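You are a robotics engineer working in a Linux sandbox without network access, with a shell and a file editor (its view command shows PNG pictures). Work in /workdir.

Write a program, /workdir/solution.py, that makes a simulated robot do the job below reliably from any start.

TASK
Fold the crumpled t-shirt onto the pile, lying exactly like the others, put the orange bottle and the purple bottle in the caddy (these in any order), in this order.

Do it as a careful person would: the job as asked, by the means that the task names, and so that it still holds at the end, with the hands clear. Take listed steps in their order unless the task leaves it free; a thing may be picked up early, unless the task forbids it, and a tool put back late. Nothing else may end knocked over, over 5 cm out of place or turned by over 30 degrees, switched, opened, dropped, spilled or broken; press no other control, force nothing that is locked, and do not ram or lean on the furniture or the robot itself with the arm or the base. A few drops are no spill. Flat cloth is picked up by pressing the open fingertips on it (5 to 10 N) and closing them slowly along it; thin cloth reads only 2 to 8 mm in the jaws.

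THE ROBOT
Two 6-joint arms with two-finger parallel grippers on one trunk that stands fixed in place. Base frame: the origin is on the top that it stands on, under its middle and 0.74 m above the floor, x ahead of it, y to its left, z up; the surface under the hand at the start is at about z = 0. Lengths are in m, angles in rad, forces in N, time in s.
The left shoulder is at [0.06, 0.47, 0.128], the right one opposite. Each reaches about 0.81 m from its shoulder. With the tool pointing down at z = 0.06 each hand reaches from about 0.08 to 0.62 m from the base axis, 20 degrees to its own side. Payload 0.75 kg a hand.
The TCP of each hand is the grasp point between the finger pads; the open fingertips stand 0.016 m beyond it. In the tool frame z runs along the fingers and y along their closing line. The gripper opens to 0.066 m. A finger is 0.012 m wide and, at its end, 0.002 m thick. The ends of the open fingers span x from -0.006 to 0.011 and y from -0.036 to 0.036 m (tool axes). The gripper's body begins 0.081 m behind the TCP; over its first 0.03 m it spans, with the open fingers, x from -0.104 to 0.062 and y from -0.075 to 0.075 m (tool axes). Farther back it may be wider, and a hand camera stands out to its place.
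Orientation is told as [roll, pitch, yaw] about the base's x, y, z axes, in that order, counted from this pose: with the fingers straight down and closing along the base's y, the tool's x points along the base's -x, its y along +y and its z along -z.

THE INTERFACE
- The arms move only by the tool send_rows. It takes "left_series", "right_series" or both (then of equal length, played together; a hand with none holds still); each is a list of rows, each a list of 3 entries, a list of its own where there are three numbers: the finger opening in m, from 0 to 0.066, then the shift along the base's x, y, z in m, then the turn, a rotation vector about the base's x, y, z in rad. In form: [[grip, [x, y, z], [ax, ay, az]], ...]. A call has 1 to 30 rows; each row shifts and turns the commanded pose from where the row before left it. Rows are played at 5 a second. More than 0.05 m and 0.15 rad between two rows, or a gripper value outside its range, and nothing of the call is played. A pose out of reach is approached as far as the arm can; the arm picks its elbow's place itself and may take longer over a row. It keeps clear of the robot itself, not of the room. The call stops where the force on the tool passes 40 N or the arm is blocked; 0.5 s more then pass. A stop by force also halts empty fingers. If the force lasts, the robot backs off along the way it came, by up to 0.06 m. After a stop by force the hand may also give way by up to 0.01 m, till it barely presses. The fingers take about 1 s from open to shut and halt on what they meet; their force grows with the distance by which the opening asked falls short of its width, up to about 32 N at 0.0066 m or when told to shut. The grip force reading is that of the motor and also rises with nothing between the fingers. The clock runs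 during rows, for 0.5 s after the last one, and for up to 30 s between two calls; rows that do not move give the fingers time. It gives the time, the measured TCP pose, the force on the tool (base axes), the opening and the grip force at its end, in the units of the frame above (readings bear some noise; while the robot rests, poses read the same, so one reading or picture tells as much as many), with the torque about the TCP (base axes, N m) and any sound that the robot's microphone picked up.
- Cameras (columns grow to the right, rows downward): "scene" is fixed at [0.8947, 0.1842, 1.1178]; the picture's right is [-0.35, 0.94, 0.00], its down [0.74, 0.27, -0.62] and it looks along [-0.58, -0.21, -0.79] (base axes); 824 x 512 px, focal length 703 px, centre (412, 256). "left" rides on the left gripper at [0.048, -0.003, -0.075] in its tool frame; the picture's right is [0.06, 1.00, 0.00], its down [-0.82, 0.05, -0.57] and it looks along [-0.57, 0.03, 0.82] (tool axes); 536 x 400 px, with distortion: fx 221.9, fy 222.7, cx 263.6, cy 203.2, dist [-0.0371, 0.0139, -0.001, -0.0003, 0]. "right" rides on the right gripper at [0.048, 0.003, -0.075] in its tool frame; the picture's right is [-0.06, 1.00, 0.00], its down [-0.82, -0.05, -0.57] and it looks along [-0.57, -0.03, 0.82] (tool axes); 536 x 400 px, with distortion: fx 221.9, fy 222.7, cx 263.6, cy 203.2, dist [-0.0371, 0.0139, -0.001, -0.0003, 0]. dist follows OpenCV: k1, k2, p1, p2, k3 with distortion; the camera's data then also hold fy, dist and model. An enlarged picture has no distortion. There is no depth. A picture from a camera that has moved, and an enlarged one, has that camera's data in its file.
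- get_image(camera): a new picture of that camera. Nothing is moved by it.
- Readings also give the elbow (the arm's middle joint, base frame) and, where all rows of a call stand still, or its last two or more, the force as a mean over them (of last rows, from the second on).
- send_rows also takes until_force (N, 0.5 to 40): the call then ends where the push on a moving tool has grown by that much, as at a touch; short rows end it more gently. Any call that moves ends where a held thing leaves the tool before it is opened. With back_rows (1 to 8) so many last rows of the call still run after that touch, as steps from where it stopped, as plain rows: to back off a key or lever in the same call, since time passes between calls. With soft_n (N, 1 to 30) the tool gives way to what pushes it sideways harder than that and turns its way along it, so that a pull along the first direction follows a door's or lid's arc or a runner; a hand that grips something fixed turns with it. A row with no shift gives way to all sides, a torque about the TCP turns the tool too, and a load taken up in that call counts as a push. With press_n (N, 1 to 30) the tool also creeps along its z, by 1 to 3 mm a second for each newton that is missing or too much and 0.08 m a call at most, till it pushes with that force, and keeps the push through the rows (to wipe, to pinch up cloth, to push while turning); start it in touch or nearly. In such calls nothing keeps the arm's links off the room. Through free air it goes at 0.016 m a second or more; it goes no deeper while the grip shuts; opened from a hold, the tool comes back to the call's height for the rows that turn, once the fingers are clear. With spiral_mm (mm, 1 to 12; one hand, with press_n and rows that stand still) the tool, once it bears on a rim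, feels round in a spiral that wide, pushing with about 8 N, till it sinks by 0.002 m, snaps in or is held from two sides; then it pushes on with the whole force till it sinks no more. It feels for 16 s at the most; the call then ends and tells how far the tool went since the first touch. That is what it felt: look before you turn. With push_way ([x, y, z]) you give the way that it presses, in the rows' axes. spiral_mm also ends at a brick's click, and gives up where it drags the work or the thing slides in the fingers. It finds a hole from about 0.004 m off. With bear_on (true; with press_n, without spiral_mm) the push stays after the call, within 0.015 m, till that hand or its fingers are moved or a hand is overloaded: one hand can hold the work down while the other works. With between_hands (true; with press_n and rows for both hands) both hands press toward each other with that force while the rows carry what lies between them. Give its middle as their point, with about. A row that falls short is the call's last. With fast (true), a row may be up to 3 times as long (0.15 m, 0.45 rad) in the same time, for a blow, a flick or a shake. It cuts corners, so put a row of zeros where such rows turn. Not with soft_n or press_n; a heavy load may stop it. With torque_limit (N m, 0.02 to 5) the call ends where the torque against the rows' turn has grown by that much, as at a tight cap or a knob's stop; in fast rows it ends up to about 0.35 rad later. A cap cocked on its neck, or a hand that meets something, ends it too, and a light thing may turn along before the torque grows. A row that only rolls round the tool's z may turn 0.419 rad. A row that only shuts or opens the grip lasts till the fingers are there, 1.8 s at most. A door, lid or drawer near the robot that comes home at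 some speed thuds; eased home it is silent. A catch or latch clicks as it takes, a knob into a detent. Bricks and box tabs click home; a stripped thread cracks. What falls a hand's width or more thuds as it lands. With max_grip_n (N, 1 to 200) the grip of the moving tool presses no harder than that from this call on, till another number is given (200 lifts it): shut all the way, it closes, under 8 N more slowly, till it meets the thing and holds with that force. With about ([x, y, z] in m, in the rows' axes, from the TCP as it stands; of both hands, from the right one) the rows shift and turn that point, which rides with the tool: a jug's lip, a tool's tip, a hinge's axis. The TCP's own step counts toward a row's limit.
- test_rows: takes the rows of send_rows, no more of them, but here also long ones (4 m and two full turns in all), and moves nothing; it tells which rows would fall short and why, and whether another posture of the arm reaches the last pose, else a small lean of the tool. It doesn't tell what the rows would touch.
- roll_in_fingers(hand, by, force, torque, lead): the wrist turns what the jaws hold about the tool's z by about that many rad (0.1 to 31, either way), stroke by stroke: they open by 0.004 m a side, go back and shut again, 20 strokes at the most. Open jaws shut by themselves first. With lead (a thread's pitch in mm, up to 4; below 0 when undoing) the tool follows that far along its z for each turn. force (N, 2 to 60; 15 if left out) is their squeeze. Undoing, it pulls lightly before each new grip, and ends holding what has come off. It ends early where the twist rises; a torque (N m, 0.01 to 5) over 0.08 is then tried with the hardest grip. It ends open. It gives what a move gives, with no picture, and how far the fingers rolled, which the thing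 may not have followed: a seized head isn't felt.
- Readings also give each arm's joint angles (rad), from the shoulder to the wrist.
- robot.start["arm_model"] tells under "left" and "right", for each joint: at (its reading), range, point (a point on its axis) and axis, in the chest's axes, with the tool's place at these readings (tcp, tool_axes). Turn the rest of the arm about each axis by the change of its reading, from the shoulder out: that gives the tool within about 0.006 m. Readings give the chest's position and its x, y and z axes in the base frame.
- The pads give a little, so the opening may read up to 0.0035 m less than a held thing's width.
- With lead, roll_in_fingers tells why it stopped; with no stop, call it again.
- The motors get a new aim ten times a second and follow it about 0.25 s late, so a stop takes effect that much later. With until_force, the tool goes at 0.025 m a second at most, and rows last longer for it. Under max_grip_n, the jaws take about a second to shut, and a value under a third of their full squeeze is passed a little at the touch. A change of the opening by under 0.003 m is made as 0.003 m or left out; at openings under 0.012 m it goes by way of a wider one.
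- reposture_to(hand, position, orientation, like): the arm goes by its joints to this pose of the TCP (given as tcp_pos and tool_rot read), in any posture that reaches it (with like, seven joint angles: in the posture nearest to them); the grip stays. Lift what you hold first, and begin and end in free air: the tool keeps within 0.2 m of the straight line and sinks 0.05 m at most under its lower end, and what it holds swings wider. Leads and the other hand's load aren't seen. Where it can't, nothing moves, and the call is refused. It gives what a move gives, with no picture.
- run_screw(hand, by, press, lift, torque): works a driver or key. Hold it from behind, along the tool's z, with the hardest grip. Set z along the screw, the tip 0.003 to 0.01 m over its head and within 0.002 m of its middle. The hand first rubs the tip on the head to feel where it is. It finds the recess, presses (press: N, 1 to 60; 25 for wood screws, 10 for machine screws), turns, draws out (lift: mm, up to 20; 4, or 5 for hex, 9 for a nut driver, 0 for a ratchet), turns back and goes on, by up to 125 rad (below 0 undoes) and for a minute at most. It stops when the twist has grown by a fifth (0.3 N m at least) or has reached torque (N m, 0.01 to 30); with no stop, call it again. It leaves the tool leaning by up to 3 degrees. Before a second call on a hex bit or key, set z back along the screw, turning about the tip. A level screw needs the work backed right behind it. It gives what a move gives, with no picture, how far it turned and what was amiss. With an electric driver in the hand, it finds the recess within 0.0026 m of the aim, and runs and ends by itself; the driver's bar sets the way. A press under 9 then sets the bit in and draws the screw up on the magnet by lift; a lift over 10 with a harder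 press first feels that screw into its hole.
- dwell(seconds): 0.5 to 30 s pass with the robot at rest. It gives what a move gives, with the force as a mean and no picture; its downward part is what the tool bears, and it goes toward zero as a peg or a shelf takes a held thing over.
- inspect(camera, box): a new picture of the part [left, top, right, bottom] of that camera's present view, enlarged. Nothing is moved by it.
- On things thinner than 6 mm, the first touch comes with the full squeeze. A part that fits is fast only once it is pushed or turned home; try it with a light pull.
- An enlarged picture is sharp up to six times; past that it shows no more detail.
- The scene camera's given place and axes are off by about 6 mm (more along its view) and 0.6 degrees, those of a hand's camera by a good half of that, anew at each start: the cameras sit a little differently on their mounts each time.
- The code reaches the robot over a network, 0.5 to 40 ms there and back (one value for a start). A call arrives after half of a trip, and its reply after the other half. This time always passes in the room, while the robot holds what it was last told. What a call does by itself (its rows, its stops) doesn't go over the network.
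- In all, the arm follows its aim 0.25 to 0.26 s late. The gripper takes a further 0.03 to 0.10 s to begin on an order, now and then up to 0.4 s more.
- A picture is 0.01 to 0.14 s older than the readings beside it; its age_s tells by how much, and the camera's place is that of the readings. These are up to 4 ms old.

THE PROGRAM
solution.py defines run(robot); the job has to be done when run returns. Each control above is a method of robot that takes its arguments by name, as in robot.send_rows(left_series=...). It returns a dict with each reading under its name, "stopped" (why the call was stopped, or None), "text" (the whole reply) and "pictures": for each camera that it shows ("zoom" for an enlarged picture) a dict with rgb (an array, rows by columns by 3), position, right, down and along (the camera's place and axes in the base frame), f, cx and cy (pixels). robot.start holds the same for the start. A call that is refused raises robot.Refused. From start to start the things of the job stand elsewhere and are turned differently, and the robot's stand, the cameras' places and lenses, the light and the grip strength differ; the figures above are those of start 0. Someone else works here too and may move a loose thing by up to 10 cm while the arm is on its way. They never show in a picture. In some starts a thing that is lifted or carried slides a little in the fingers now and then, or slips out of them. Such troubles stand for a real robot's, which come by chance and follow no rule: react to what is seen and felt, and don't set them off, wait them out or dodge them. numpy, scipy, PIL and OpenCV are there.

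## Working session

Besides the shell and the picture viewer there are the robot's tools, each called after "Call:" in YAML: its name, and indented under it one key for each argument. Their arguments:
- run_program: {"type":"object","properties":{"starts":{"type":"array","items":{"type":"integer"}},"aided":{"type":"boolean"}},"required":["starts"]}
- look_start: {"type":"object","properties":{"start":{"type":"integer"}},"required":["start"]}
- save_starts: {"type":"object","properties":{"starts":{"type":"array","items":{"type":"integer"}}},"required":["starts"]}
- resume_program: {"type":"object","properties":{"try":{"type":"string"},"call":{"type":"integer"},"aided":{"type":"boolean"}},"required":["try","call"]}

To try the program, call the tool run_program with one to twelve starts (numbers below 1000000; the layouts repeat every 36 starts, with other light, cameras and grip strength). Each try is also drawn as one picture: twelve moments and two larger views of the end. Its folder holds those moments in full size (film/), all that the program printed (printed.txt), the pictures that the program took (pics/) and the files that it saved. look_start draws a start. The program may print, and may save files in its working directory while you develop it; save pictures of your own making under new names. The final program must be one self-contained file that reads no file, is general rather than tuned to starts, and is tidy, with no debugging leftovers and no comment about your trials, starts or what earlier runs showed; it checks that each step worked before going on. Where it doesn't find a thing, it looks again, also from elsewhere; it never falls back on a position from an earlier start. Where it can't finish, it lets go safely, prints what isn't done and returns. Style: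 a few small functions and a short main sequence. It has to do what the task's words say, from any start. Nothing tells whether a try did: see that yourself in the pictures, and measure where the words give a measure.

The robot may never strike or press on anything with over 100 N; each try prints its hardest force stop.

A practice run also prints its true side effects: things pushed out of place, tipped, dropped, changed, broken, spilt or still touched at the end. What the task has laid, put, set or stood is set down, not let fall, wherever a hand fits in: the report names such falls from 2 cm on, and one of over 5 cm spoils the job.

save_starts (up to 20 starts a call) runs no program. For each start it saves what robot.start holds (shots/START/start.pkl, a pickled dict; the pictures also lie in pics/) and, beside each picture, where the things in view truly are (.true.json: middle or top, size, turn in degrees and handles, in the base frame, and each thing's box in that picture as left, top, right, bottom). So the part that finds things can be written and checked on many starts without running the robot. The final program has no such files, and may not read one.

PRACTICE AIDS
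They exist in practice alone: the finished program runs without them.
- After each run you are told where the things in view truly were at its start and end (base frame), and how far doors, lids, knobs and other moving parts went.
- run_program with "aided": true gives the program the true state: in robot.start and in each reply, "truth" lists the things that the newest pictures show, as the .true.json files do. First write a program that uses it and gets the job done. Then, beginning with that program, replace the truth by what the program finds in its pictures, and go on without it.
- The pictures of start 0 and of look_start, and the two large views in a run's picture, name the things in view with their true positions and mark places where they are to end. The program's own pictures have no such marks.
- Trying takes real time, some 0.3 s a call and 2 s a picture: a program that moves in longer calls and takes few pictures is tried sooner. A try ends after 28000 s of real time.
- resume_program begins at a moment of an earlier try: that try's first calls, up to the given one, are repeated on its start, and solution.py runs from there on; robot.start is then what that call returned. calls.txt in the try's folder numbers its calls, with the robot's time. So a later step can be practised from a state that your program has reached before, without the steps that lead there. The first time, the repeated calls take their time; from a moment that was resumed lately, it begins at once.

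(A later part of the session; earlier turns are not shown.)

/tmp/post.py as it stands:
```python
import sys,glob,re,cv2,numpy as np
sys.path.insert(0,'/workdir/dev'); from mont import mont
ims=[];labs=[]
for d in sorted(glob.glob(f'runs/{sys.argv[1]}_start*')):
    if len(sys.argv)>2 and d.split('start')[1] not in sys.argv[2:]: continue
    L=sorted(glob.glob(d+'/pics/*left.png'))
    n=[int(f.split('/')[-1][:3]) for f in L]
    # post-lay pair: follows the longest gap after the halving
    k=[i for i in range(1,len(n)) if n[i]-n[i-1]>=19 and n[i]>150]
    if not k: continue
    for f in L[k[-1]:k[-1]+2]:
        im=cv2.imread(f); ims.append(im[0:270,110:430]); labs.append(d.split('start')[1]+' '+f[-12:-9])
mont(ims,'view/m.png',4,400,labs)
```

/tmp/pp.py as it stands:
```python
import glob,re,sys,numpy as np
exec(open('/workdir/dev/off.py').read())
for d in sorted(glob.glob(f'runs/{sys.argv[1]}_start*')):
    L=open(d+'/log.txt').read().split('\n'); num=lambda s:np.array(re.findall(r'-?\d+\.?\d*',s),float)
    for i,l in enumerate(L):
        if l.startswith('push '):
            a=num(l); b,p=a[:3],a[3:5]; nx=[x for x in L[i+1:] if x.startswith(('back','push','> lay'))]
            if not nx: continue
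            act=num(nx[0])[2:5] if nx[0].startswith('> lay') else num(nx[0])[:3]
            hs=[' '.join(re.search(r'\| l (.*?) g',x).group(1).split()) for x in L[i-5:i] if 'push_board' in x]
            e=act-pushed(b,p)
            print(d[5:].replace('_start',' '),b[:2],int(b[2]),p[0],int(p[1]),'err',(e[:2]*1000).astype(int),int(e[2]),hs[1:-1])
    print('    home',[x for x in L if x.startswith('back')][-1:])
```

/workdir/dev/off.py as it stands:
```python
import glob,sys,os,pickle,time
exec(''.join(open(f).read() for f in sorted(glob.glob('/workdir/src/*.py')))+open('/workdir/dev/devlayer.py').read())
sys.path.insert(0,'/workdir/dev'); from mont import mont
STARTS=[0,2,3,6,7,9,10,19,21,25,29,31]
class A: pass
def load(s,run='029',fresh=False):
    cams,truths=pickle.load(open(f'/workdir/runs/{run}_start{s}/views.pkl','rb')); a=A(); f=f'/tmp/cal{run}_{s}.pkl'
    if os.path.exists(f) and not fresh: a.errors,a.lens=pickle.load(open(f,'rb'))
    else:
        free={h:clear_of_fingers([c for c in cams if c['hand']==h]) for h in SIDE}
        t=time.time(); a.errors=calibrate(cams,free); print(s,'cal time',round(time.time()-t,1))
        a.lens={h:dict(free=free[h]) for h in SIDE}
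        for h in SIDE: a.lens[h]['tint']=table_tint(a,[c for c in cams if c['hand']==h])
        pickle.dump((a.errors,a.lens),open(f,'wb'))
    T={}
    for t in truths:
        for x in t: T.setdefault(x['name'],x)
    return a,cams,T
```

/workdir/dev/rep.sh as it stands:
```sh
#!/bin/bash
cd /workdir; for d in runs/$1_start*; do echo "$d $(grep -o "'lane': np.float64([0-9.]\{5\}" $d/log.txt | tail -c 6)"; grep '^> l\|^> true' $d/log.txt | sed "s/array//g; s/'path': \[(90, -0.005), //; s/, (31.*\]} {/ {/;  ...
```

```bash
cd /workdir && ls runs/067_start284/ runs/067_start284/film; head -100 runs/067_start284/log.txt | cut -c1-220
```

```text
runs/067_start284/:
calls.txt
edge046.npy
edge061.npy
edge075.npy
edge089.npy
edge099.npy
edge113.npy
edge125.npy
film
film.png
log.txt
pics
printed.txt
solution.py
st
top046.png
top061.png
top075.png
top089.png
top099.png
top113.png
top125.png
views.pkl

runs/067_start284/film:
00_0s.png
01_18s.png
02_52s.png
03_71s.png
04_88s.png
05_107s.png
06_134s.png
07_161s.png
08_195s.png
09_228s.png
10_281s.png
11_315s.png
[1] survey.rise:187 t=1.0 w=1 | l [341  91 277] F[-2  4 -3] g0.066 | r [ 316 -274  280] F[-3 -1 -2] g0.066 
[2] survey.look:426 t=3.7 w=5 | l [233 480 336] F[ 2 -1  1] g0.066 | r [ 203 -247  326] F[ 1  0 -2] g0.066 
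[5] survey.look:426 t=5.7 w=10 | l [353 384 212] F[-2  0  0] g0.066 | r [ 356 -363  216] F[0 0 2] g0.066 
[8] survey.look:426 t=8.7 w=18 | l [193 305 267] F[ 0  1 -2] g0.066 | r [193  82 263] F[-2 -9 -4] g0.066 
[11] survey.look:426 t=10.5 w=22 | l [190 114 271] F[-2  4 -3] g0.066 | r [ 189 -117  268] F[2 6 2] g0.066 
[14] survey.look:426 t=12.5 w=26 | l [310  76 240] F[-4  8 -5] g0.066 | r [ 417 -176  194] F[-3 -4 -1] g0.066 
[17] survey.look:426 t=14.5 w=32 | l [420 311 186] F[ 5 -3  1] g0.066 | r [313  63 238] F[-4 -7 -2] g0.066 
[20] survey.look:426 t=17.9 w=38 | l [321 270 290] F[ 0 -1 -2] g0.066 | r [ 323 -105  287] F[3 4 2] g0.066 
[23] survey.look:426 t=20.2 w=44 | l [169 260 229] F[ 2 -2  2] g0.066 | r [ 198 -343  279] F[1 2 1] g0.066 
> {'heap': array([0.369, 0.12 ]), 'board': array([0.328, 0.58 , 0.   ]), 'brink': np.float64(0.5620000000000005), 'caddy': array([  0.246,  -0.204, -90.   ]), 'bottles': {'orange': array([ 0.416, -0.136]), 'purple': arra
[26] find_bottle.look:426 t=33.1 w=92 | r [ 357 -162  158] F[-4 -3  0] g0.066 
[28] find_bottle.look:426 t=34.2 w=95 | r [ 415 -134  136] F[-4 -5 -1] g0.066 
bottle orange [ 0.416 -0.136] [ 0.415 -0.128]
[30] carry_bottle.grip_bottle:726 t=35.2 w=97 | r [ 417 -129  125] F[1 0 2] g0.066 
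[31] carry_bottle.grip_bottle:727 t=36.5 w=99 | r [ 415 -129   34] F[0 0 2] g0.066 
[32] carry_bottle.grip_bottle:728 t=38.0 w=101 | r [ 414 -129   32] F[-2 -3  0] g0.0363 
[33] park_bottle.carry_bottle:757 t=40.8 w=105 | r [ 466 -313   54] F[ 5  2 -2] g0.0363 
[34] park_bottle.carry_bottle:759 t=41.7 w=107 | r [ 466 -316   62] F[ 6  1 -1] g0.0363 
[35] park_bottle.set_bottle_down:735 t=42.4 w=109 | r [ 467 -316   53] F[1 1 1] g0.0363 
[36] park_bottle.set_bottle_down:736 t=44.2 w=112 | r [ 467 -317   32] F[-2 -2  8] g0.0363 
[37] park_bottle.set_bottle_down:737 t=45.1 w=114 | r [ 466 -317   30] F[-1  0  1] g0.0564 
[38] park_bottle.set_bottle_down:738 t=46.4 w=116 | r [ 467 -316  125] F[ 2  0 -3] g0.0564 
[39] look.rise:187 t=47.1 w=118 | r [ 467 -316  150] F[ 0  0 -3] g0.0564 
[40] find_bottle.look:426 t=48.3 w=119 | r [ 412 -336  168] F[6 2 2] g0.066 
[42] find_bottle.look:426 t=49.4 w=122 | r [ 462 -317  140] F[-4 -2 -1] g0.066 
bottle orange [ 0.467 -0.316] [ 0.469 -0.316]
[44] shirt_outline.look:426 t=52.5 w=127 | l [367 309 288] F[-3  1 -2] g0.066 | r [375 -70 287] F[-6 -6 -5] g0.066 
   truth [[0.446, 0.131, 0.001], [0.374, 0.116, 0.001], [0.308, 0.212, 0.001], [0.43, 0.047, 0.001]] neck [0.281, 0.133, 0.005] top 0.111 corners [[0.473, 0.079, 0.004], [0.307, 0.231, 0.009], [0.263, 0.152, 0.002], [0.4
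[47] spread_by_cuffs.pinch:863 t=55.0 w=136 | l [308 195  19] F[0 0 2] g0.0316 | r [426  34  12] F[-5 -6  0] g0.0319 
[48] spread_by_cuffs.pinch:864 t=55.9 w=155 | l [309 194   4] F[ 1 -1  2] g0.0316 | r [432  37   6] F[-6 -8  1] g0.0319 
[49] spread_by_cuffs.pinch:865 t=58.0 w=218 | l [310 192   1] F[ 2 -3  9] g0.004 | r [433  44   4] F[-3 -2  9] g0.0022 
[50] pinch.rise:187 t=59.1 w=262 | l [304 199  45] F[ 0  0 -4] g0.004 | r [432  36  28] F[ 5  8 -1] g0.0022 
[51] fold_shirt.spread_by_cuffs:917 t=62.8 w=430 | l [246 293 385] F[ 0 -1 -3] g0.004 | r [ 247 -129  396] F[ 0  0 -1] g0.0019 
[52] fold_shirt.spread_by_cuffs:919 t=65.0 w=502 | l [ 80 292 337] F[ 1 -3  3] g0.004 | r [  79 -133  336] F[0 6 4] g0.0019 
[53] fold_shirt.spread_by_cuffs:920 t=69.9 w=670 | l [432 293  11] F[-3  2  0] g0.004 | r [ 432 -137   16] F[-4 -3  0] g0.0019 
[54] fold_shirt.spread_by_cuffs:922 t=71.5 w=716 | l [432 293  11] F[2 0 1] g0.036 | r [ 433 -137   16] F[-1 -1  1] g0.036 
[55] look.rise:187 t=72.8 w=741 | l [438 292 140] F[ 0 -1 -2] g0.036 | r [ 437 -136  134] F[ 2  1 -2] g0.036 
[56] shirt_outline.look:426 t=75.4 w=744 | l [314 274 295] F[ 1 -1 -1] g0.0657 | r [ 312 -201  300] F[ 1  2 -1] g0.0654 
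[59] shirt_outline.look:426 t=76.5 w=748 | l [306 195 294] F[-3  3 -3] g0.0657 | r [ 307 -129  296] F[-3 -4 -3] g0.0654 
   truth [[0.182, 0.006, 0.002], [0.182, 0.263, 0.002], [0.419, 0.312, 0.006], [0.431, -0.121, 0.007]] neck [0.326, 0.084, 0.006] top 0.032 corners [[0.444, 0.31, 0.005], [0.177, 0.272, 0.007], [0.176, -0.032, 0.009], [0
flat? {'left': array([0.182, 0.268]), 'right': array([ 0.174, -0.024])} [0.456 0.062] 0.295 0.292
[62] hang_by_hem.pinch:863 t=80.7 w=760 | l [194 264  25] F[ 1 -1  2] g0.0387 | r [188 -21  17] F[0 0 2] g0.0397 
[63] hang_by_hem.pinch:864 t=81.8 w=782 | l [196 260   2] F[0 0 2] g0.0387 | r [186 -17   5] F[0 0 4] g0.0397 
[64] hang_by_hem.pinch:865 t=83.7 w=827 | l [196 257   1] F[0 0 9] g0.0034 | r [187 -13   3] F[ 1  2 11] g0.0034 
[65] lay_face_down.hang_by_hem:953 t=88.1 w=929 | l [466 171 422] F[ 6 -5  6] g0.0034 | r [465 -99 417] F[7 6 5] g0.0031 
[66] lay_face_down.hang_by_hem:955 t=94.8 w=1065 | l [165 177  38] F[ 2 -7 -1] g0.0031 | r [ 163 -108   40] F[ 1  7 -1] g0.0031 
[67] lay_face_down.hang_by_hem:955 t=95.7 w=1085 | l [110 177  32] F[ 0 -7 -1] g0.0031 | r [ 108 -108   34] F[ 0  7 -2] g0.0031 
[68] lay_face_down.hang_by_hem:958 t=97.1 w=1104 | l [109 172  12] F[0 0 2] g0.04 | r [ 111 -103   15] F[0 1 2] g0.04 
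[69] look.rise:187 t=98.4 w=1109 | l [110 176 140] F[ 0  0 -2] g0.04 | r [ 110 -105  134] F[ 0  1 -3] g0.04 
[70] shirt_outline.look:426 t=101.8 w=1113 | l [308 274 295] F[-3  2 -3] g0.066 | r [ 310 -203  299] F[-3 -3 -3] g0.066 
[73] shirt_outline.look:426 t=102.9 w=1117 | l [309 197 289] F[-4  3 -3] g0.066 | r [ 308 -127  290] F[-2 -4 -2] g0.066 
   truth [[0.079, -0.117, 0.002], [0.085, 0.183, 0.005], [0.419, 0.238, 0.011], [0.337, -0.156, 0.011]] neck [0.482, -0.004, 0.002] top 0.033 corners [[0.429, -0.148, 0.009], [0.414, 0.247, 0.009], [0.079, 0.184, 0.014],
flat? {'left': array([0.078, 0.18 ]), 'right': array([ 0.066, -0.104])} [ 0.501 -0.008] 0.445 0.284
fold right right [ 0.501 -0.008] -6.751865281010617 0.125 0.18298880900771816
fold right left [ 0.501 -0.008] -6.751865281010617 0.372 0.15822469971329695
[76] fold_in.pinch:863 t=107.3 w=1129 | l [ 114 -122   16] F[0 2 1] g0.036 | r [ 357 -173   19] F[-1  0  2] g0.0353 
[77] fold_in.pinch:864 t=108.2 w=1148 | l [ 113 -122    4] F[ 0 -7  9] g0.0363 | r [ 355 -174    5] F[1 0 6] g0.0353 
[78] fold_in.pinch:865 t=114.3 w=1322 | l [ 115 -122    3] F[ 0 -3  7] g0.0022 | r [ 355 -173    5] F[-1  0  8] g0.0043 
[79] fold_in.carry_over:891 t=117.3 w=1384 | l [125  -4  11] F[ 1 -6  0] g0.0022 | r [368 -44  22] F[-3 -4  0] g0.004 
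[80] fold_in.unroll:883 t=118.5 w=1397 | l [126  -5  19] F[ 2 -7 -2] g0.0164 | r [372 -36  29] F[-4 -6  1] g0.0161 
[81] fold_in.unroll:884 t=120.4 w=1415 | l [132  42  39] F[ 0 -8  0] g0.0598 | r [379  12  43] F[-5 -4  0] g0.0598 
[82] fold_in.unroll:885 t=121.5 w=1427 | l [134  54 130] F[ 0 -1 -3] g0.0598 | r [380  26 130] F[-2 -2 -1] g0.0598 
[83] look.rise:187 t=122.2 w=1429 | l [135  53 150] F[ 0 -1 -4] g0.0598 | r [379  26 141] F[ 0  2 -2] g0.0598 
[84] shirt_outline.look:426 t=125.6 w=1433 | l [310 230 301] F[-4  2 -4] g0.0657 | r [ 313 -244  307] F[ 3  2 -1] g0.0657 
[87] shirt_outline.look:426 t=126.8 w=1436 | l [307 154 289] F[-3  3 -2] g0.0657 | r [ 308 -174  296] F[-2 -2 -1] g0.0657 
   truth [[0.071, -0.002, 0.031], [0.081, 0.173, 0.005], [0.412, 0.237, 0.011], [0.35, -0.02, 0.012]] neck [0.478, -0.007, 0.002] top 0.037 corners [[0.406, 0.246, 0.009], [0.074, 0.173, 0.014], [0.054, -0.042, 0.002], [
fold right right [ 0.496 -0.011] -7.223392306199234 0.372 0.09439165309224233
fold right right [ 0.496 -0.011] -7.223392306199234 0.125 0.08470311431436388
fold right right [ 0.496 -0.011] -7.223392306199234 0.372 0.09439165309224233
fold right right [ 0.496 -0.011] -7.223392306199234 0.125 0.08470311431436388
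[90] fold_shirt.slide_right:1020 t=130.8 w=1441 | l [173 -39  31] F[ 0 -2  2] g0.0201 | r [408 -72  26] F[1 2 1] g0.0201 
[91] fold_shirt.slide_right:1021 t=132.4 w=1451 | l [172 -43   4] F[ 1 -1 11] g0.0201 | r [410 -70   4] F[ 0  0 10] g0.0201 
[92] fold_shirt.slide_right:1022 t=133.7 w=1466 | l [175 -75   4] F[-1  9  6] g0.0201 | r [409 -73   4] F[2 2 6] g0.0198 
[93] look.rise:187 t=135.1 w=1477 | l [171 -78 130] F[ 0  0 -2] g0.0201 | r [408 -77 133] F[ 0  1 -2] g0.0201 
[94] shirt_outline.look:426 t=138.4 w=1482 | l [311 244 300] F[ 0  0 -4] g0.0657 | r [ 316 -230  302] F[3 3 2] g0.0657 
[97] shirt_outline.look:426 t=139.6 w=1485 | l [305 168 294] F[-4  3 -3] g0.0657 | r [ 306 -160  293] F[-2 -4 -2] g0.0657 
   truth [[0.072, -0.038, 0.029], [0.069, 0.141, 0.006], [0.389, 0.23, 0.011], [0.346, -0.029, 0.012]] neck [0.473, -0.008, 0.002] top 0.036 corners [[0.456, -0.107, 0.007], [0.383, 0.239, 0.009], [0.062, 0.139, 0.014], 
fold left left [ 0.49  -0.013] -0.4707294065199752 0.125 0.2360385770805041
fold left right [ 0.49  -0.013] -0.4707294065199752 0.372 0.15000425948629809
[100] fold_in.pinch:863 t=143.8 w=1492 | l [368 223  22] F[ 0 -2  2] g0.035 | r [119 137  12] F[-1 -4  2] g0.035 
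[101] fold_in.pinch:864 t=145.1 w=1500 | l [367 223   3] F[ 1 -1  3] g0.035 | r [119 142   5] F[0 3 4] g0.035 
[102] fold_in.pinch:865 t=148.1 w=1522 | l [369 219   1] F[ 3 -3  6] g0.0019 | r [119 144   3] F[ 1  6 10] g0.0019 
[103] fold_in.carry_over:891 t=152.2 w=1552 | l [364 -11  22] F[-5  7  0] g0.0019 | r [118  36   9] F[2 7 2] g0.0019 
[104] fold_in.unroll:883 t=153.4 w=1563 | l [363 -20  24] F[-3  6 -1] g0.0158 | r [118  37  16] F[ 0  1 -3] g0.0158 
[105] fold_in.unroll:884 t=155.3 w=1577 | l [367 -73  48] F[-5  8  0] g0.0598 | r [118  -6  39] F[ 1  9 -1] g0.0601 
[106] fold_in.unroll:885 t=156.4 w=1585 | l [365 -84 121] F[ 1  0 -1] g0.0598 | r [118 -17 129] F[ 0  1 -2] g0.0601 
[107] look.rise:187 t=157.2 w=1589 | l [367 -85 151] F[ 0  1 -2] g0.0598 | r [118 -16 150] F[ 1  1 -1] g0.0601 
[108] shirt_outline.look:426 t=160.5 w=1593 | l [308 224 312] F[ 4 -2  2] g0.066 | r [ 309 -256  307] F[-1 -1 -3] g0.066 
[111] shirt_outline.look:426 t=161.7 w=1597 | l [306 152 292] F[-4  4 -3] g0.066 | r [ 307 -173  290] F[-3 -2 -2] g0.066 
   truth [[0.066, -0.027, 0.029], [0.061, 0.035, 0.011], [0.361, -0.024, 0.042], [0.345, -0.021, 0.011]] neck [0.471, 0.007, 0.002] top 0.047 corners [[0.458, -0.093, 0.008], [0.469, 0.082, 0.01], [0.053, 0.081, 0.005], 
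fold left left [0.487 0.004] 1.827968382444538 0.372 0.09166507618533234
fold left left [0.487 0.004] 1.827968382444538 0.125 0.0822605171371003
fold left left [0.487 0.004] 1.827968382444538 0.372 0.09166507618533234
fold left left [0.487 0.004] 1.827968382444538 0.125 0.0822605171371003
[114] halve.pinch:863 t=164.5 w=1604 | l [112  67  23] F[ 0 -1  3] g0.0403 | r [115 -62  22] F[-1  0  2] g0.0394 
[115] halve.pinch:864 t=165.4 w=1615 | l [109  68   8] F[0 0 3] g0.0403 | r [112 -59   8] F[1 0 3] g0.0394 
[116] halve.pinch:865 t=171.5 w=1679 | l [112  65   7] F[1 0 9] g0.0047 | r [113 -56   7] F[1 0 9] g0.0034 
[117] halve.carry_over:891 t=175.8 w=1718 | l [397  70  20] F[-4  2  1] g0.0047 | r [398 -66  22] F[-4 -3  1] g0.0034 
[118] fold_shirt.halve:1049 t=177.1 w=1732 | l [407  65  25] F[-1  2  2] g0.0397 | r [408 -65  24] F[-3 -3  0] g0.0403 
[119] look.rise:187 t=178.2 w=1749 | l [411  64 135] F[ 2  0 -2] g0.0397 | r [410 -62 133] F[ 0  1 -3] g0.0403 
```

View /workdir/runs/067_start284/film.png

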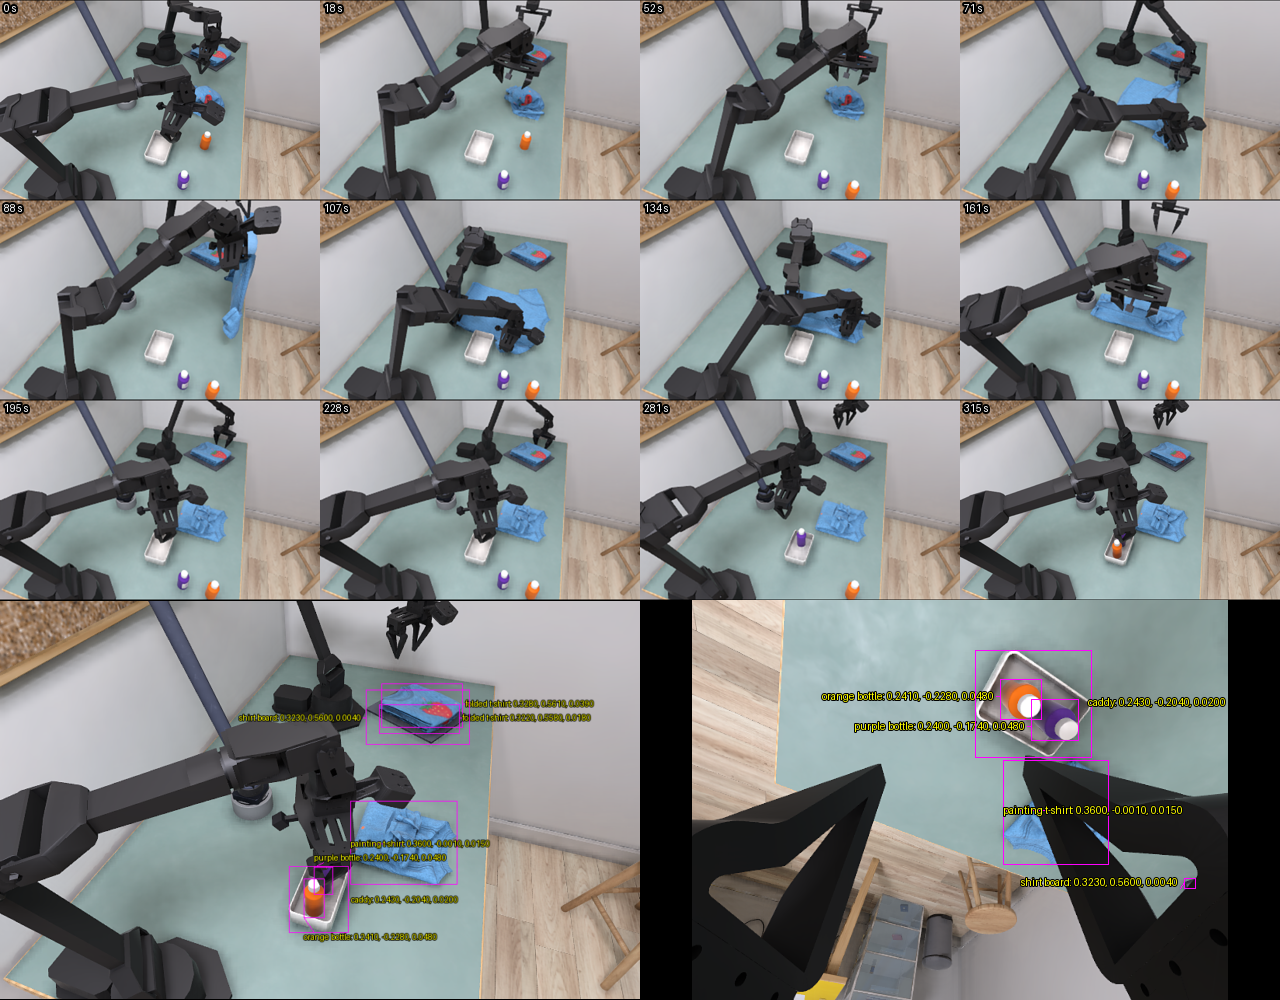

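```bash
cd /workdir && python3 /tmp/pp.py 067; python3 /tmp/post.py 067; dev/rep.sh 067 | cut -c1-200 | tail -60
```

```text
067 255 [0.335 0.498] 20 -0.252 -32 err [   -94 -11617] 11 ['[325 632 4] F[1 0 2]', '[409 359 0] F[-3 2 2]', '[413 355 0] F[-3 5 2]']
067 255 [0.333 0.26 ] -10 0.238 20 err [7 9] 0 ['[332 130 2] F[-2 1 2]', '[379 394 0] F[ 3 -3 5]']
    home ['back [0.343 0.507 9.071] [ 0.335  0.498 20.247]']
067 256 [0.326 0.427] -13 -0.162 2 err [   -22 -12099] 11 ['[353 554 3] F[0 0 2]', '[309 374 3] F[1 0 3]']
067 256 [0.289 0.267] -11 0.163 -2 err [2 3] 0 ['[261 142 4] F[ 1 -1 2]', '[296 321 2] F[ 1 -4 5]']
    home ['back [  0.327   0.43  -13.556] [  0.326   0.427 -13.433]']
067 257 [0.374 0.463] -25 -0.212 10 err [   -33 -16133] 14 ['[415 586 3] F[1 0 2]', '[320 379 -1] F[4 8 9]']
067 257 [0.312 0.267] -15 0.208 -6 err [4 2] 0 ['[270 146 1] F[-2 4 1]', '[332 364 -1] F[ 1 -2 5]']
    home ['back [  0.381   0.467 -21.331] [  0.374   0.463 -25.074]']
067 261 [0.304 0.42 ] -10 -0.162 2 err [  -12 -9445] 8 ['[323 548 2] F[0 1 2]', '[290 376 -1] F[ 0 10 15]']
067 261 [0.277 0.264] -8 0.158 -12 err [0 6] 0 ['[236 140 4] F[ 0 -1 2]', '[258 325 0] F[ 1 -4 5]']
    home ['back [  0.316   0.424 -20.131] [  0.304   0.42  -10.335]']
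067 262 [0.353 0.515] 9 -0.247 -22 err [   -68 -12820] 12 ['[359 647 3] F[1 0 2]', '[393 382 1] F[-4 3 2]', '[393 376 1] F[-2 4 5]']
067 262 [0.334 0.28 ] -11 0.238 14 err [7 8] 0 ['[326 150 3] F[ 2 -2 2]', '[375 400 1] F[ 2 -3 5]', '[375 402 1] F[ 1 -9 5]']
    home ['back [0.36  0.526 3.242] [0.353 0.515 9.602]']
067 264 [0.332 0.491] 1 -0.232 -14 err [   -46 -12162] 12 ['[347 621 2] F[0 0 2]', '[349 371 0] F[-3 3 1]', '[349 364 0] F[-4 6 6]']
067 264 [0.302 0.263] -11 0.228 10 err [9 7] 0 ['[288 133 2] F[ 1 -1 2]', '[338 372 0] F[ 3 -4 5]', '[339 380 0] F[ 2 -5 4]']
    home ['back [ 0.339  0.497 -1.903] [0.332 0.491 1.654]']
067 266 [0.335 0.415] -19 -0.177 8 err [   -45 -10261] 11 ['[366 541 3] F[2 0 1]', '[298 356 1] F[2 2 2]']
067 266 [0.294 0.244] -8 0.178 -10 err [0 7] 0 ['[258 119 3] F[0 0 2]', '[288 320 1] F[ 2 -5 5]']
    home ['back [  0.335   0.425 -17.607] [  0.335   0.415 -19.563]']
067 269 [0.334 0.477] 16 -0.212 -38 err [   -48 -22160] 21 ['[348 616 4] F[1 1 2]', '[415 368 1] F[-3 6 5]', '[412 351 1] F[-2 3 3]']
067 269 [0.303 0.276] -21 0.203 26 err [14 12] 1 ['[290 142 3] F[1 0 1]', '[379 363 1] F[ 3 -4 6]', '[381 372 1] F[ 4 -4 5]']
    home ['back [0.347 0.489 6.444] [ 0.334  0.477 16.579]']
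067 272 [0.304 0.42 ] -14 -0.162 10 err [  -18 -4665] 4 ['[319 552 3] F[0 0 2]', '[265 369 1] F[-2 3 5]']
067 272 [0.285 0.26 ] -1 0.158 -16 err [-1  6] 0 ['[251 131 5] F[ 0 -1 3]', '[250 321 1] F[ 1 -5 4]']
    home ['back [  0.311   0.422 -16.937] [  0.304   0.42  -14.896]']
067 278 [0.37 0.54] -16 -0.302 6 err [   -48 -11011] 10 ['[400 665 5] F[0 1 2]', '[332 419 1] F[3 7 6]', '[316 359 1] F[-3 9 11]']
067 278 [0.31  0.253] -8 0.293 -8 err [-1 12] 2 ['[284 127 4] F[ 0 -1 2]', '[321 370 1] F[ 3 -4 6]', '[334 437 1] F[ 4 -2 5]']
    home ['back [  0.37    0.552 -13.39 ] [  0.37    0.54  -16.392]']
067 284 [0.331 0.562] -27 -0.002 0 err [-1  0] 0 ['[392 677 3] F[1 0 2]', '[379 660 0] F[7 7 5]']
067 284 [0.329 0.561] -27 -0.002 0 err [0 0] 0 ['[391 676 4] F[0 1 2]', '[378 660 0] F[6 6 5]']
067 284 [0.329 0.56 ] -27 -0.002 0 err [0 1] 0 ['[390 675 4] F[1 1 2]', '[377 658 0] F[5 6 5]']
    home ['back [  0.328   0.56  -27.721] [  0.331   0.562 -27.692]']
067 285 [0.332 0.518] 5 -0.232 -16 err [   -32 -11733] 10 ['[341 649 4] F[1 1 3]', '[360 408 0] F[-7 9 12]', '[358 387 0] F[-4 0 1]']
067 285 [0.317 0.289] -11 0.228 16 err [9 4] 0 ['[312 157 3] F[0 0 2]', '[360 401 0] F[ 3 -3 4]', '[360 403 0] F[ 4 -8 7]']
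    home ['back [0.34  0.521 3.943] [0.332 0.518 5.231]']
runs/067_start255 
> lay 0.07300000000000008 [ 0.332 0.259 -11.371] [-0.112 -0.093 0.112 0.093] [0.072 0.001]
> true corners [[-87, 95], [-69, -87], [120, 93], [127, -86]] neck [-93, -2] hem [[-24, -45, 52], [-38, 77, 51]] top 0.087 open 0.3
> laid [0.001 0.001 0.667] [-0.118 -0.095 0.134 0.1 ] [0.063 0.005]
runs/067_start256 
> lay 0.08700000000000009 [ 0.286 0.269 -11.831] [-0.11 -0.092 0.11 0.092] [0.071 0.002]
> true corners [[-75, -100], [-75, 85], [115, -104], [118, 98]] neck [-91, -3] hem [[-53, -75, 54], [-46, 65, 51]] top 0.079 open 0.3
> laid [ 0.003 -0.002 0.425] [-0.115 -0.103 0.117 0.104] [ 0.067 -0.007]
runs/067_start257 
> lay 0.07900000000000008 [ 0.309 0.268 -15.87 ] [-0.112 -0.092 0.112 0.092] [0.072 0.004]
> true corners [[-108, -41], [-87, 104], [109, -102], [117, 84]] neck [-99, 13] hem [[-48, -73, 55], [-49, 54, 54]] top 0.088 open 0.3
> laid [ 0.003 -0. 0.71 ] [-0.117 -0.102 0.126 0.106] [0.057 0.005]
runs/067_start261 
> lay 0.07900000000000008 [ 0.274 0.265 -9.185] [-0.112 -0.093 0.112 0.093] [0.071 0.003]
> true corners [[-96, 102], [-90, -95], [103, -100], [125, 76]] neck [-111, 23] hem [[-59, -67, 53], [-48, 57, 58]] top 0.084 open 0.31
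> laid [ 0.002 -0. 1.018] [-0.121 -0.096 0.122 0.112] [0.051 0.01 ]
runs/067_start262 0.063
> lay 0.08000000000000008 [ 0.333 0.278 -12.552] [-0.112 -0.093 0.112 0.093] [0.071 0.003]
> true corners [[-88, 110], [-79, -84], [103, 96], [114, -81]] neck [-100, 14] hem [[-47, -74, 51], [-51, 62, 51]] top 0.093 open 0.29
> laid [0.001 0.001 1.089] [-0.118 -0.095 0.123 0.108] [0.057 0.013]
runs/067_start264 
> lay 0.08600000000000009 [ 0.301 0.264 -11.902] [-0.112 -0.093 0.112 0.093] [0.072 0.003]
> true corners [[-92, -96], [-91, 93], [105, 93], [109, -106]] neck [-108, -5] hem [[-52, -63, 51], [-39, 71, 52]] top 0.083 open 0.32
> laid [ 0.002 -0.001 -0.007] [-0.122 -0.104 0.116 0.104] [ 0.046 -0.011]
runs/067_start266 
> lay 0.07600000000000008 [ 0.291 0.242 -10.017] [-0.113 -0.093 0.113 0.093] [0.072 0.003]
> true corners [[-97, 96], [-96, -82], [107, 95], [114, -89]] neck [-113, 7] hem [[-32, -39, 54], [-43, 80, 52]] top 0.086 open 0.31
> laid [0.003 0.002 1.756] [-0.125 -0.097 0.114 0.102] [0.044 0.008]
runs/067_start269 
> lay 0.07400000000000008 [ 0.303 0.277 -21.895] [-0.11 -0.093 0.11 0.093] [0.071 0.002]
> true corners [[-96, 93], [-90, -74], [111, 88], [112, -84]] neck [-103, 6] hem [[-44, -40, 52], [-53, 25, 51]] top 0.085 open 0.29
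> laid [ 0. -0.001 0.527] [-0.12 -0.094 0.121 0.101] [0.051 0.004]
runs/067_start272 
> lay 0.08500000000000009 [ 0.277 0.258 -4.405] [-0.111 -0.092 0.111 0.092] [0.071 0.003]
> true corners [[-95, 88], [-83, -98], [113, -98], [119, 98]] neck [-102, -1] hem [[-43, -54, 53], [-35, 89, 51]] top 0.088 open 0.32
> laid [0.008 0.002 2.517] [-0.117 -0.1 0.125 0.105] [ 0.05 -0. ]
runs/067_start278 
> lay 0.07700000000000008 [ 0.298 0.252 -10.765] [-0.112 -0.093 0.112 0.093] [0.072 0.003]
> true corners [[-101, 78], [-87, -88], [115, 92], [117, -82]] neck [-104, 0] hem [[-55, -50, 52], [-52, 55, 54]] top 0.089 open 0.29
> laid [0.012 0.002 2.654] [-0.121 -0.094 0.125 0.097] [0.051 0.002]
runs/067_start284 0.035
runs/067_start285 0.079
> lay 0.07800000000000008 [ 0.318 0.288 -11.447] [-0.114 -0.092 0.114 0.092] [0.072 0.004]
> true corners [[-74, -108], [-73, 99], [135, 80], [138, -91]] neck [-91, 0] hem [[-20, -60, 53], [4, 71, 51]] top 0.091 open 0.33
> laid [-0.001 0.001 0.1 ] [-0.121 -0.106 0.14 0.102] [ 0.066 -0.002]
```

```bash
cd /workdir && ls shots | head -80 | tr '\n' ' '; echo; ls shots/32 shots/32/* 2>/dev/null | head -20; cat dev/full.py; cat dev/e50.py; cat mk2.sh final.sh; sed -n 1,200p dev/hooks.py
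```

```text
0 1 10 11 12 13 14 15 16 17 18 19 2 20 21 22 23 24 25 26 27 28 29 3 30 31 32 33 34 35 36 37 4 5 6 7 72 73 8 9 
shots/32/start.pkl

shots/32:
pics
start.pkl

shots/32/pics:
000_left.json
000_left.png
000_left.true.json
000_right.json
000_right.png
000_right.true.json
000_scene.json
000_scene.png
000_scene.true.json
_run=run; _ai=Arms.__init__
def _ainit(self,robot): _ai(self,robot); robot.arms=self
Arms.__init__=_ainit
def run(robot): _run(Spy(robot))
def run(robot):
    spy,arms=begin(robot,'063_start269',98); sc=spy.mem['scene']
    edge=np.load('/workdir/runs/063_start269/edge098.npy')
    edge,collar=fold_side(arms,edge,vec(0.515,-0.002),"left",sc.brink)
    halve(arms,edge,collar)
#!/bin/bash
cd /workdir; cat src/*.py dev/devlayer.py "$@" > solution.py; python3 -m py_compile solution.py && date
#!/bin/bash
cd /workdir; cat src/*.py | grep -v '^ *log(\|^ *laid(' > solution.py; python3 -m py_compile solution.py && wc -l solution.py && date
_so=shirt_outline
def shirt_outline(arms,*a,**k):
    global _gm
    e=_so(arms,*a,**k); spy=arms.robot; v=_gm
    m=np.zeros(GRID.shape[:2],np.uint8); cv2.fillPoly(m,[np.round((e-GRID[0,0])/CELL).astype(np.int32)[:,::-1]],1)
    dbg(f'top{spy.n:03d}.png',v.rgb,[m],[collar_of(e,spy.mem["scene"].brink if "scene" in spy.mem else 1)],box=(0.04,0.58,-0.24,0.36)); t=spy.thing(); np.save(f'edge{spy.n:03d}.npy',e)
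    if t: log('   truth',t['own_corners'],'neck',t['neck'],'top',t['top_z'],'corners',t['corners'])
    return e
_g=garments
def garments(v):
    global _gm
    _gm=v; return _g(v)
def judge(spy):
    """truth: package corners in the frame of the pile's top shirt"""
    t=spy.thing(); p=[x for x in spy.truth or () if x['name']=='folded t-shirt']
    if t and p:
        p=max(p,key=lambda x:x['centre'][2]); F=frame(p['yaw']%180-90); c=np.array(p['centre'][:2])
        f=lambda q:np.round((np.array(q)[...,:2]-c)@F*1000).astype(int).tolist()
        log('> true corners',sorted(f(t['corners'])),'neck',f(t['neck']),'hem',[f(q)+[int(q[2]*1000)] for q in t['own_corners'][:2]],'top',t['top_z'],'open',t['lies_open'])

def laid(arms,cams,board):
    spy=arms.robot; judge(spy); spy.inspect(camera='scene',box=[400,250,824,512]); pickle.dump((cams,board),open(f'laid{spy.n:03d}.pkl','wb'))
    dbg(f'laid{spy.n:03d}.png',Map(arms,cams,0.07).rgb,box=(board[0]-0.18,board[0]+0.18,board[1]-0.2,board[1]+0.2),k=3)
_sv=survey
def survey(arms):
    cams=_sv(arms); pickle.dump((cams,[arms.robot.truth]+[arms.robot.start.get('truth')]),open('views.pkl','wb')); return cams
_si=Scene.__init__
def _init(self,arms):
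    _si(self,arms); import types; arms.robot.mem['scene']=types.SimpleNamespace(); arms.robot.mem['scene'].__dict__.update(self.__dict__); del arms.robot.mem['scene'].room
    log('>',{k:v for k,v in self.__dict__.items() if k!='room'})
Scene.__init__=_init
```

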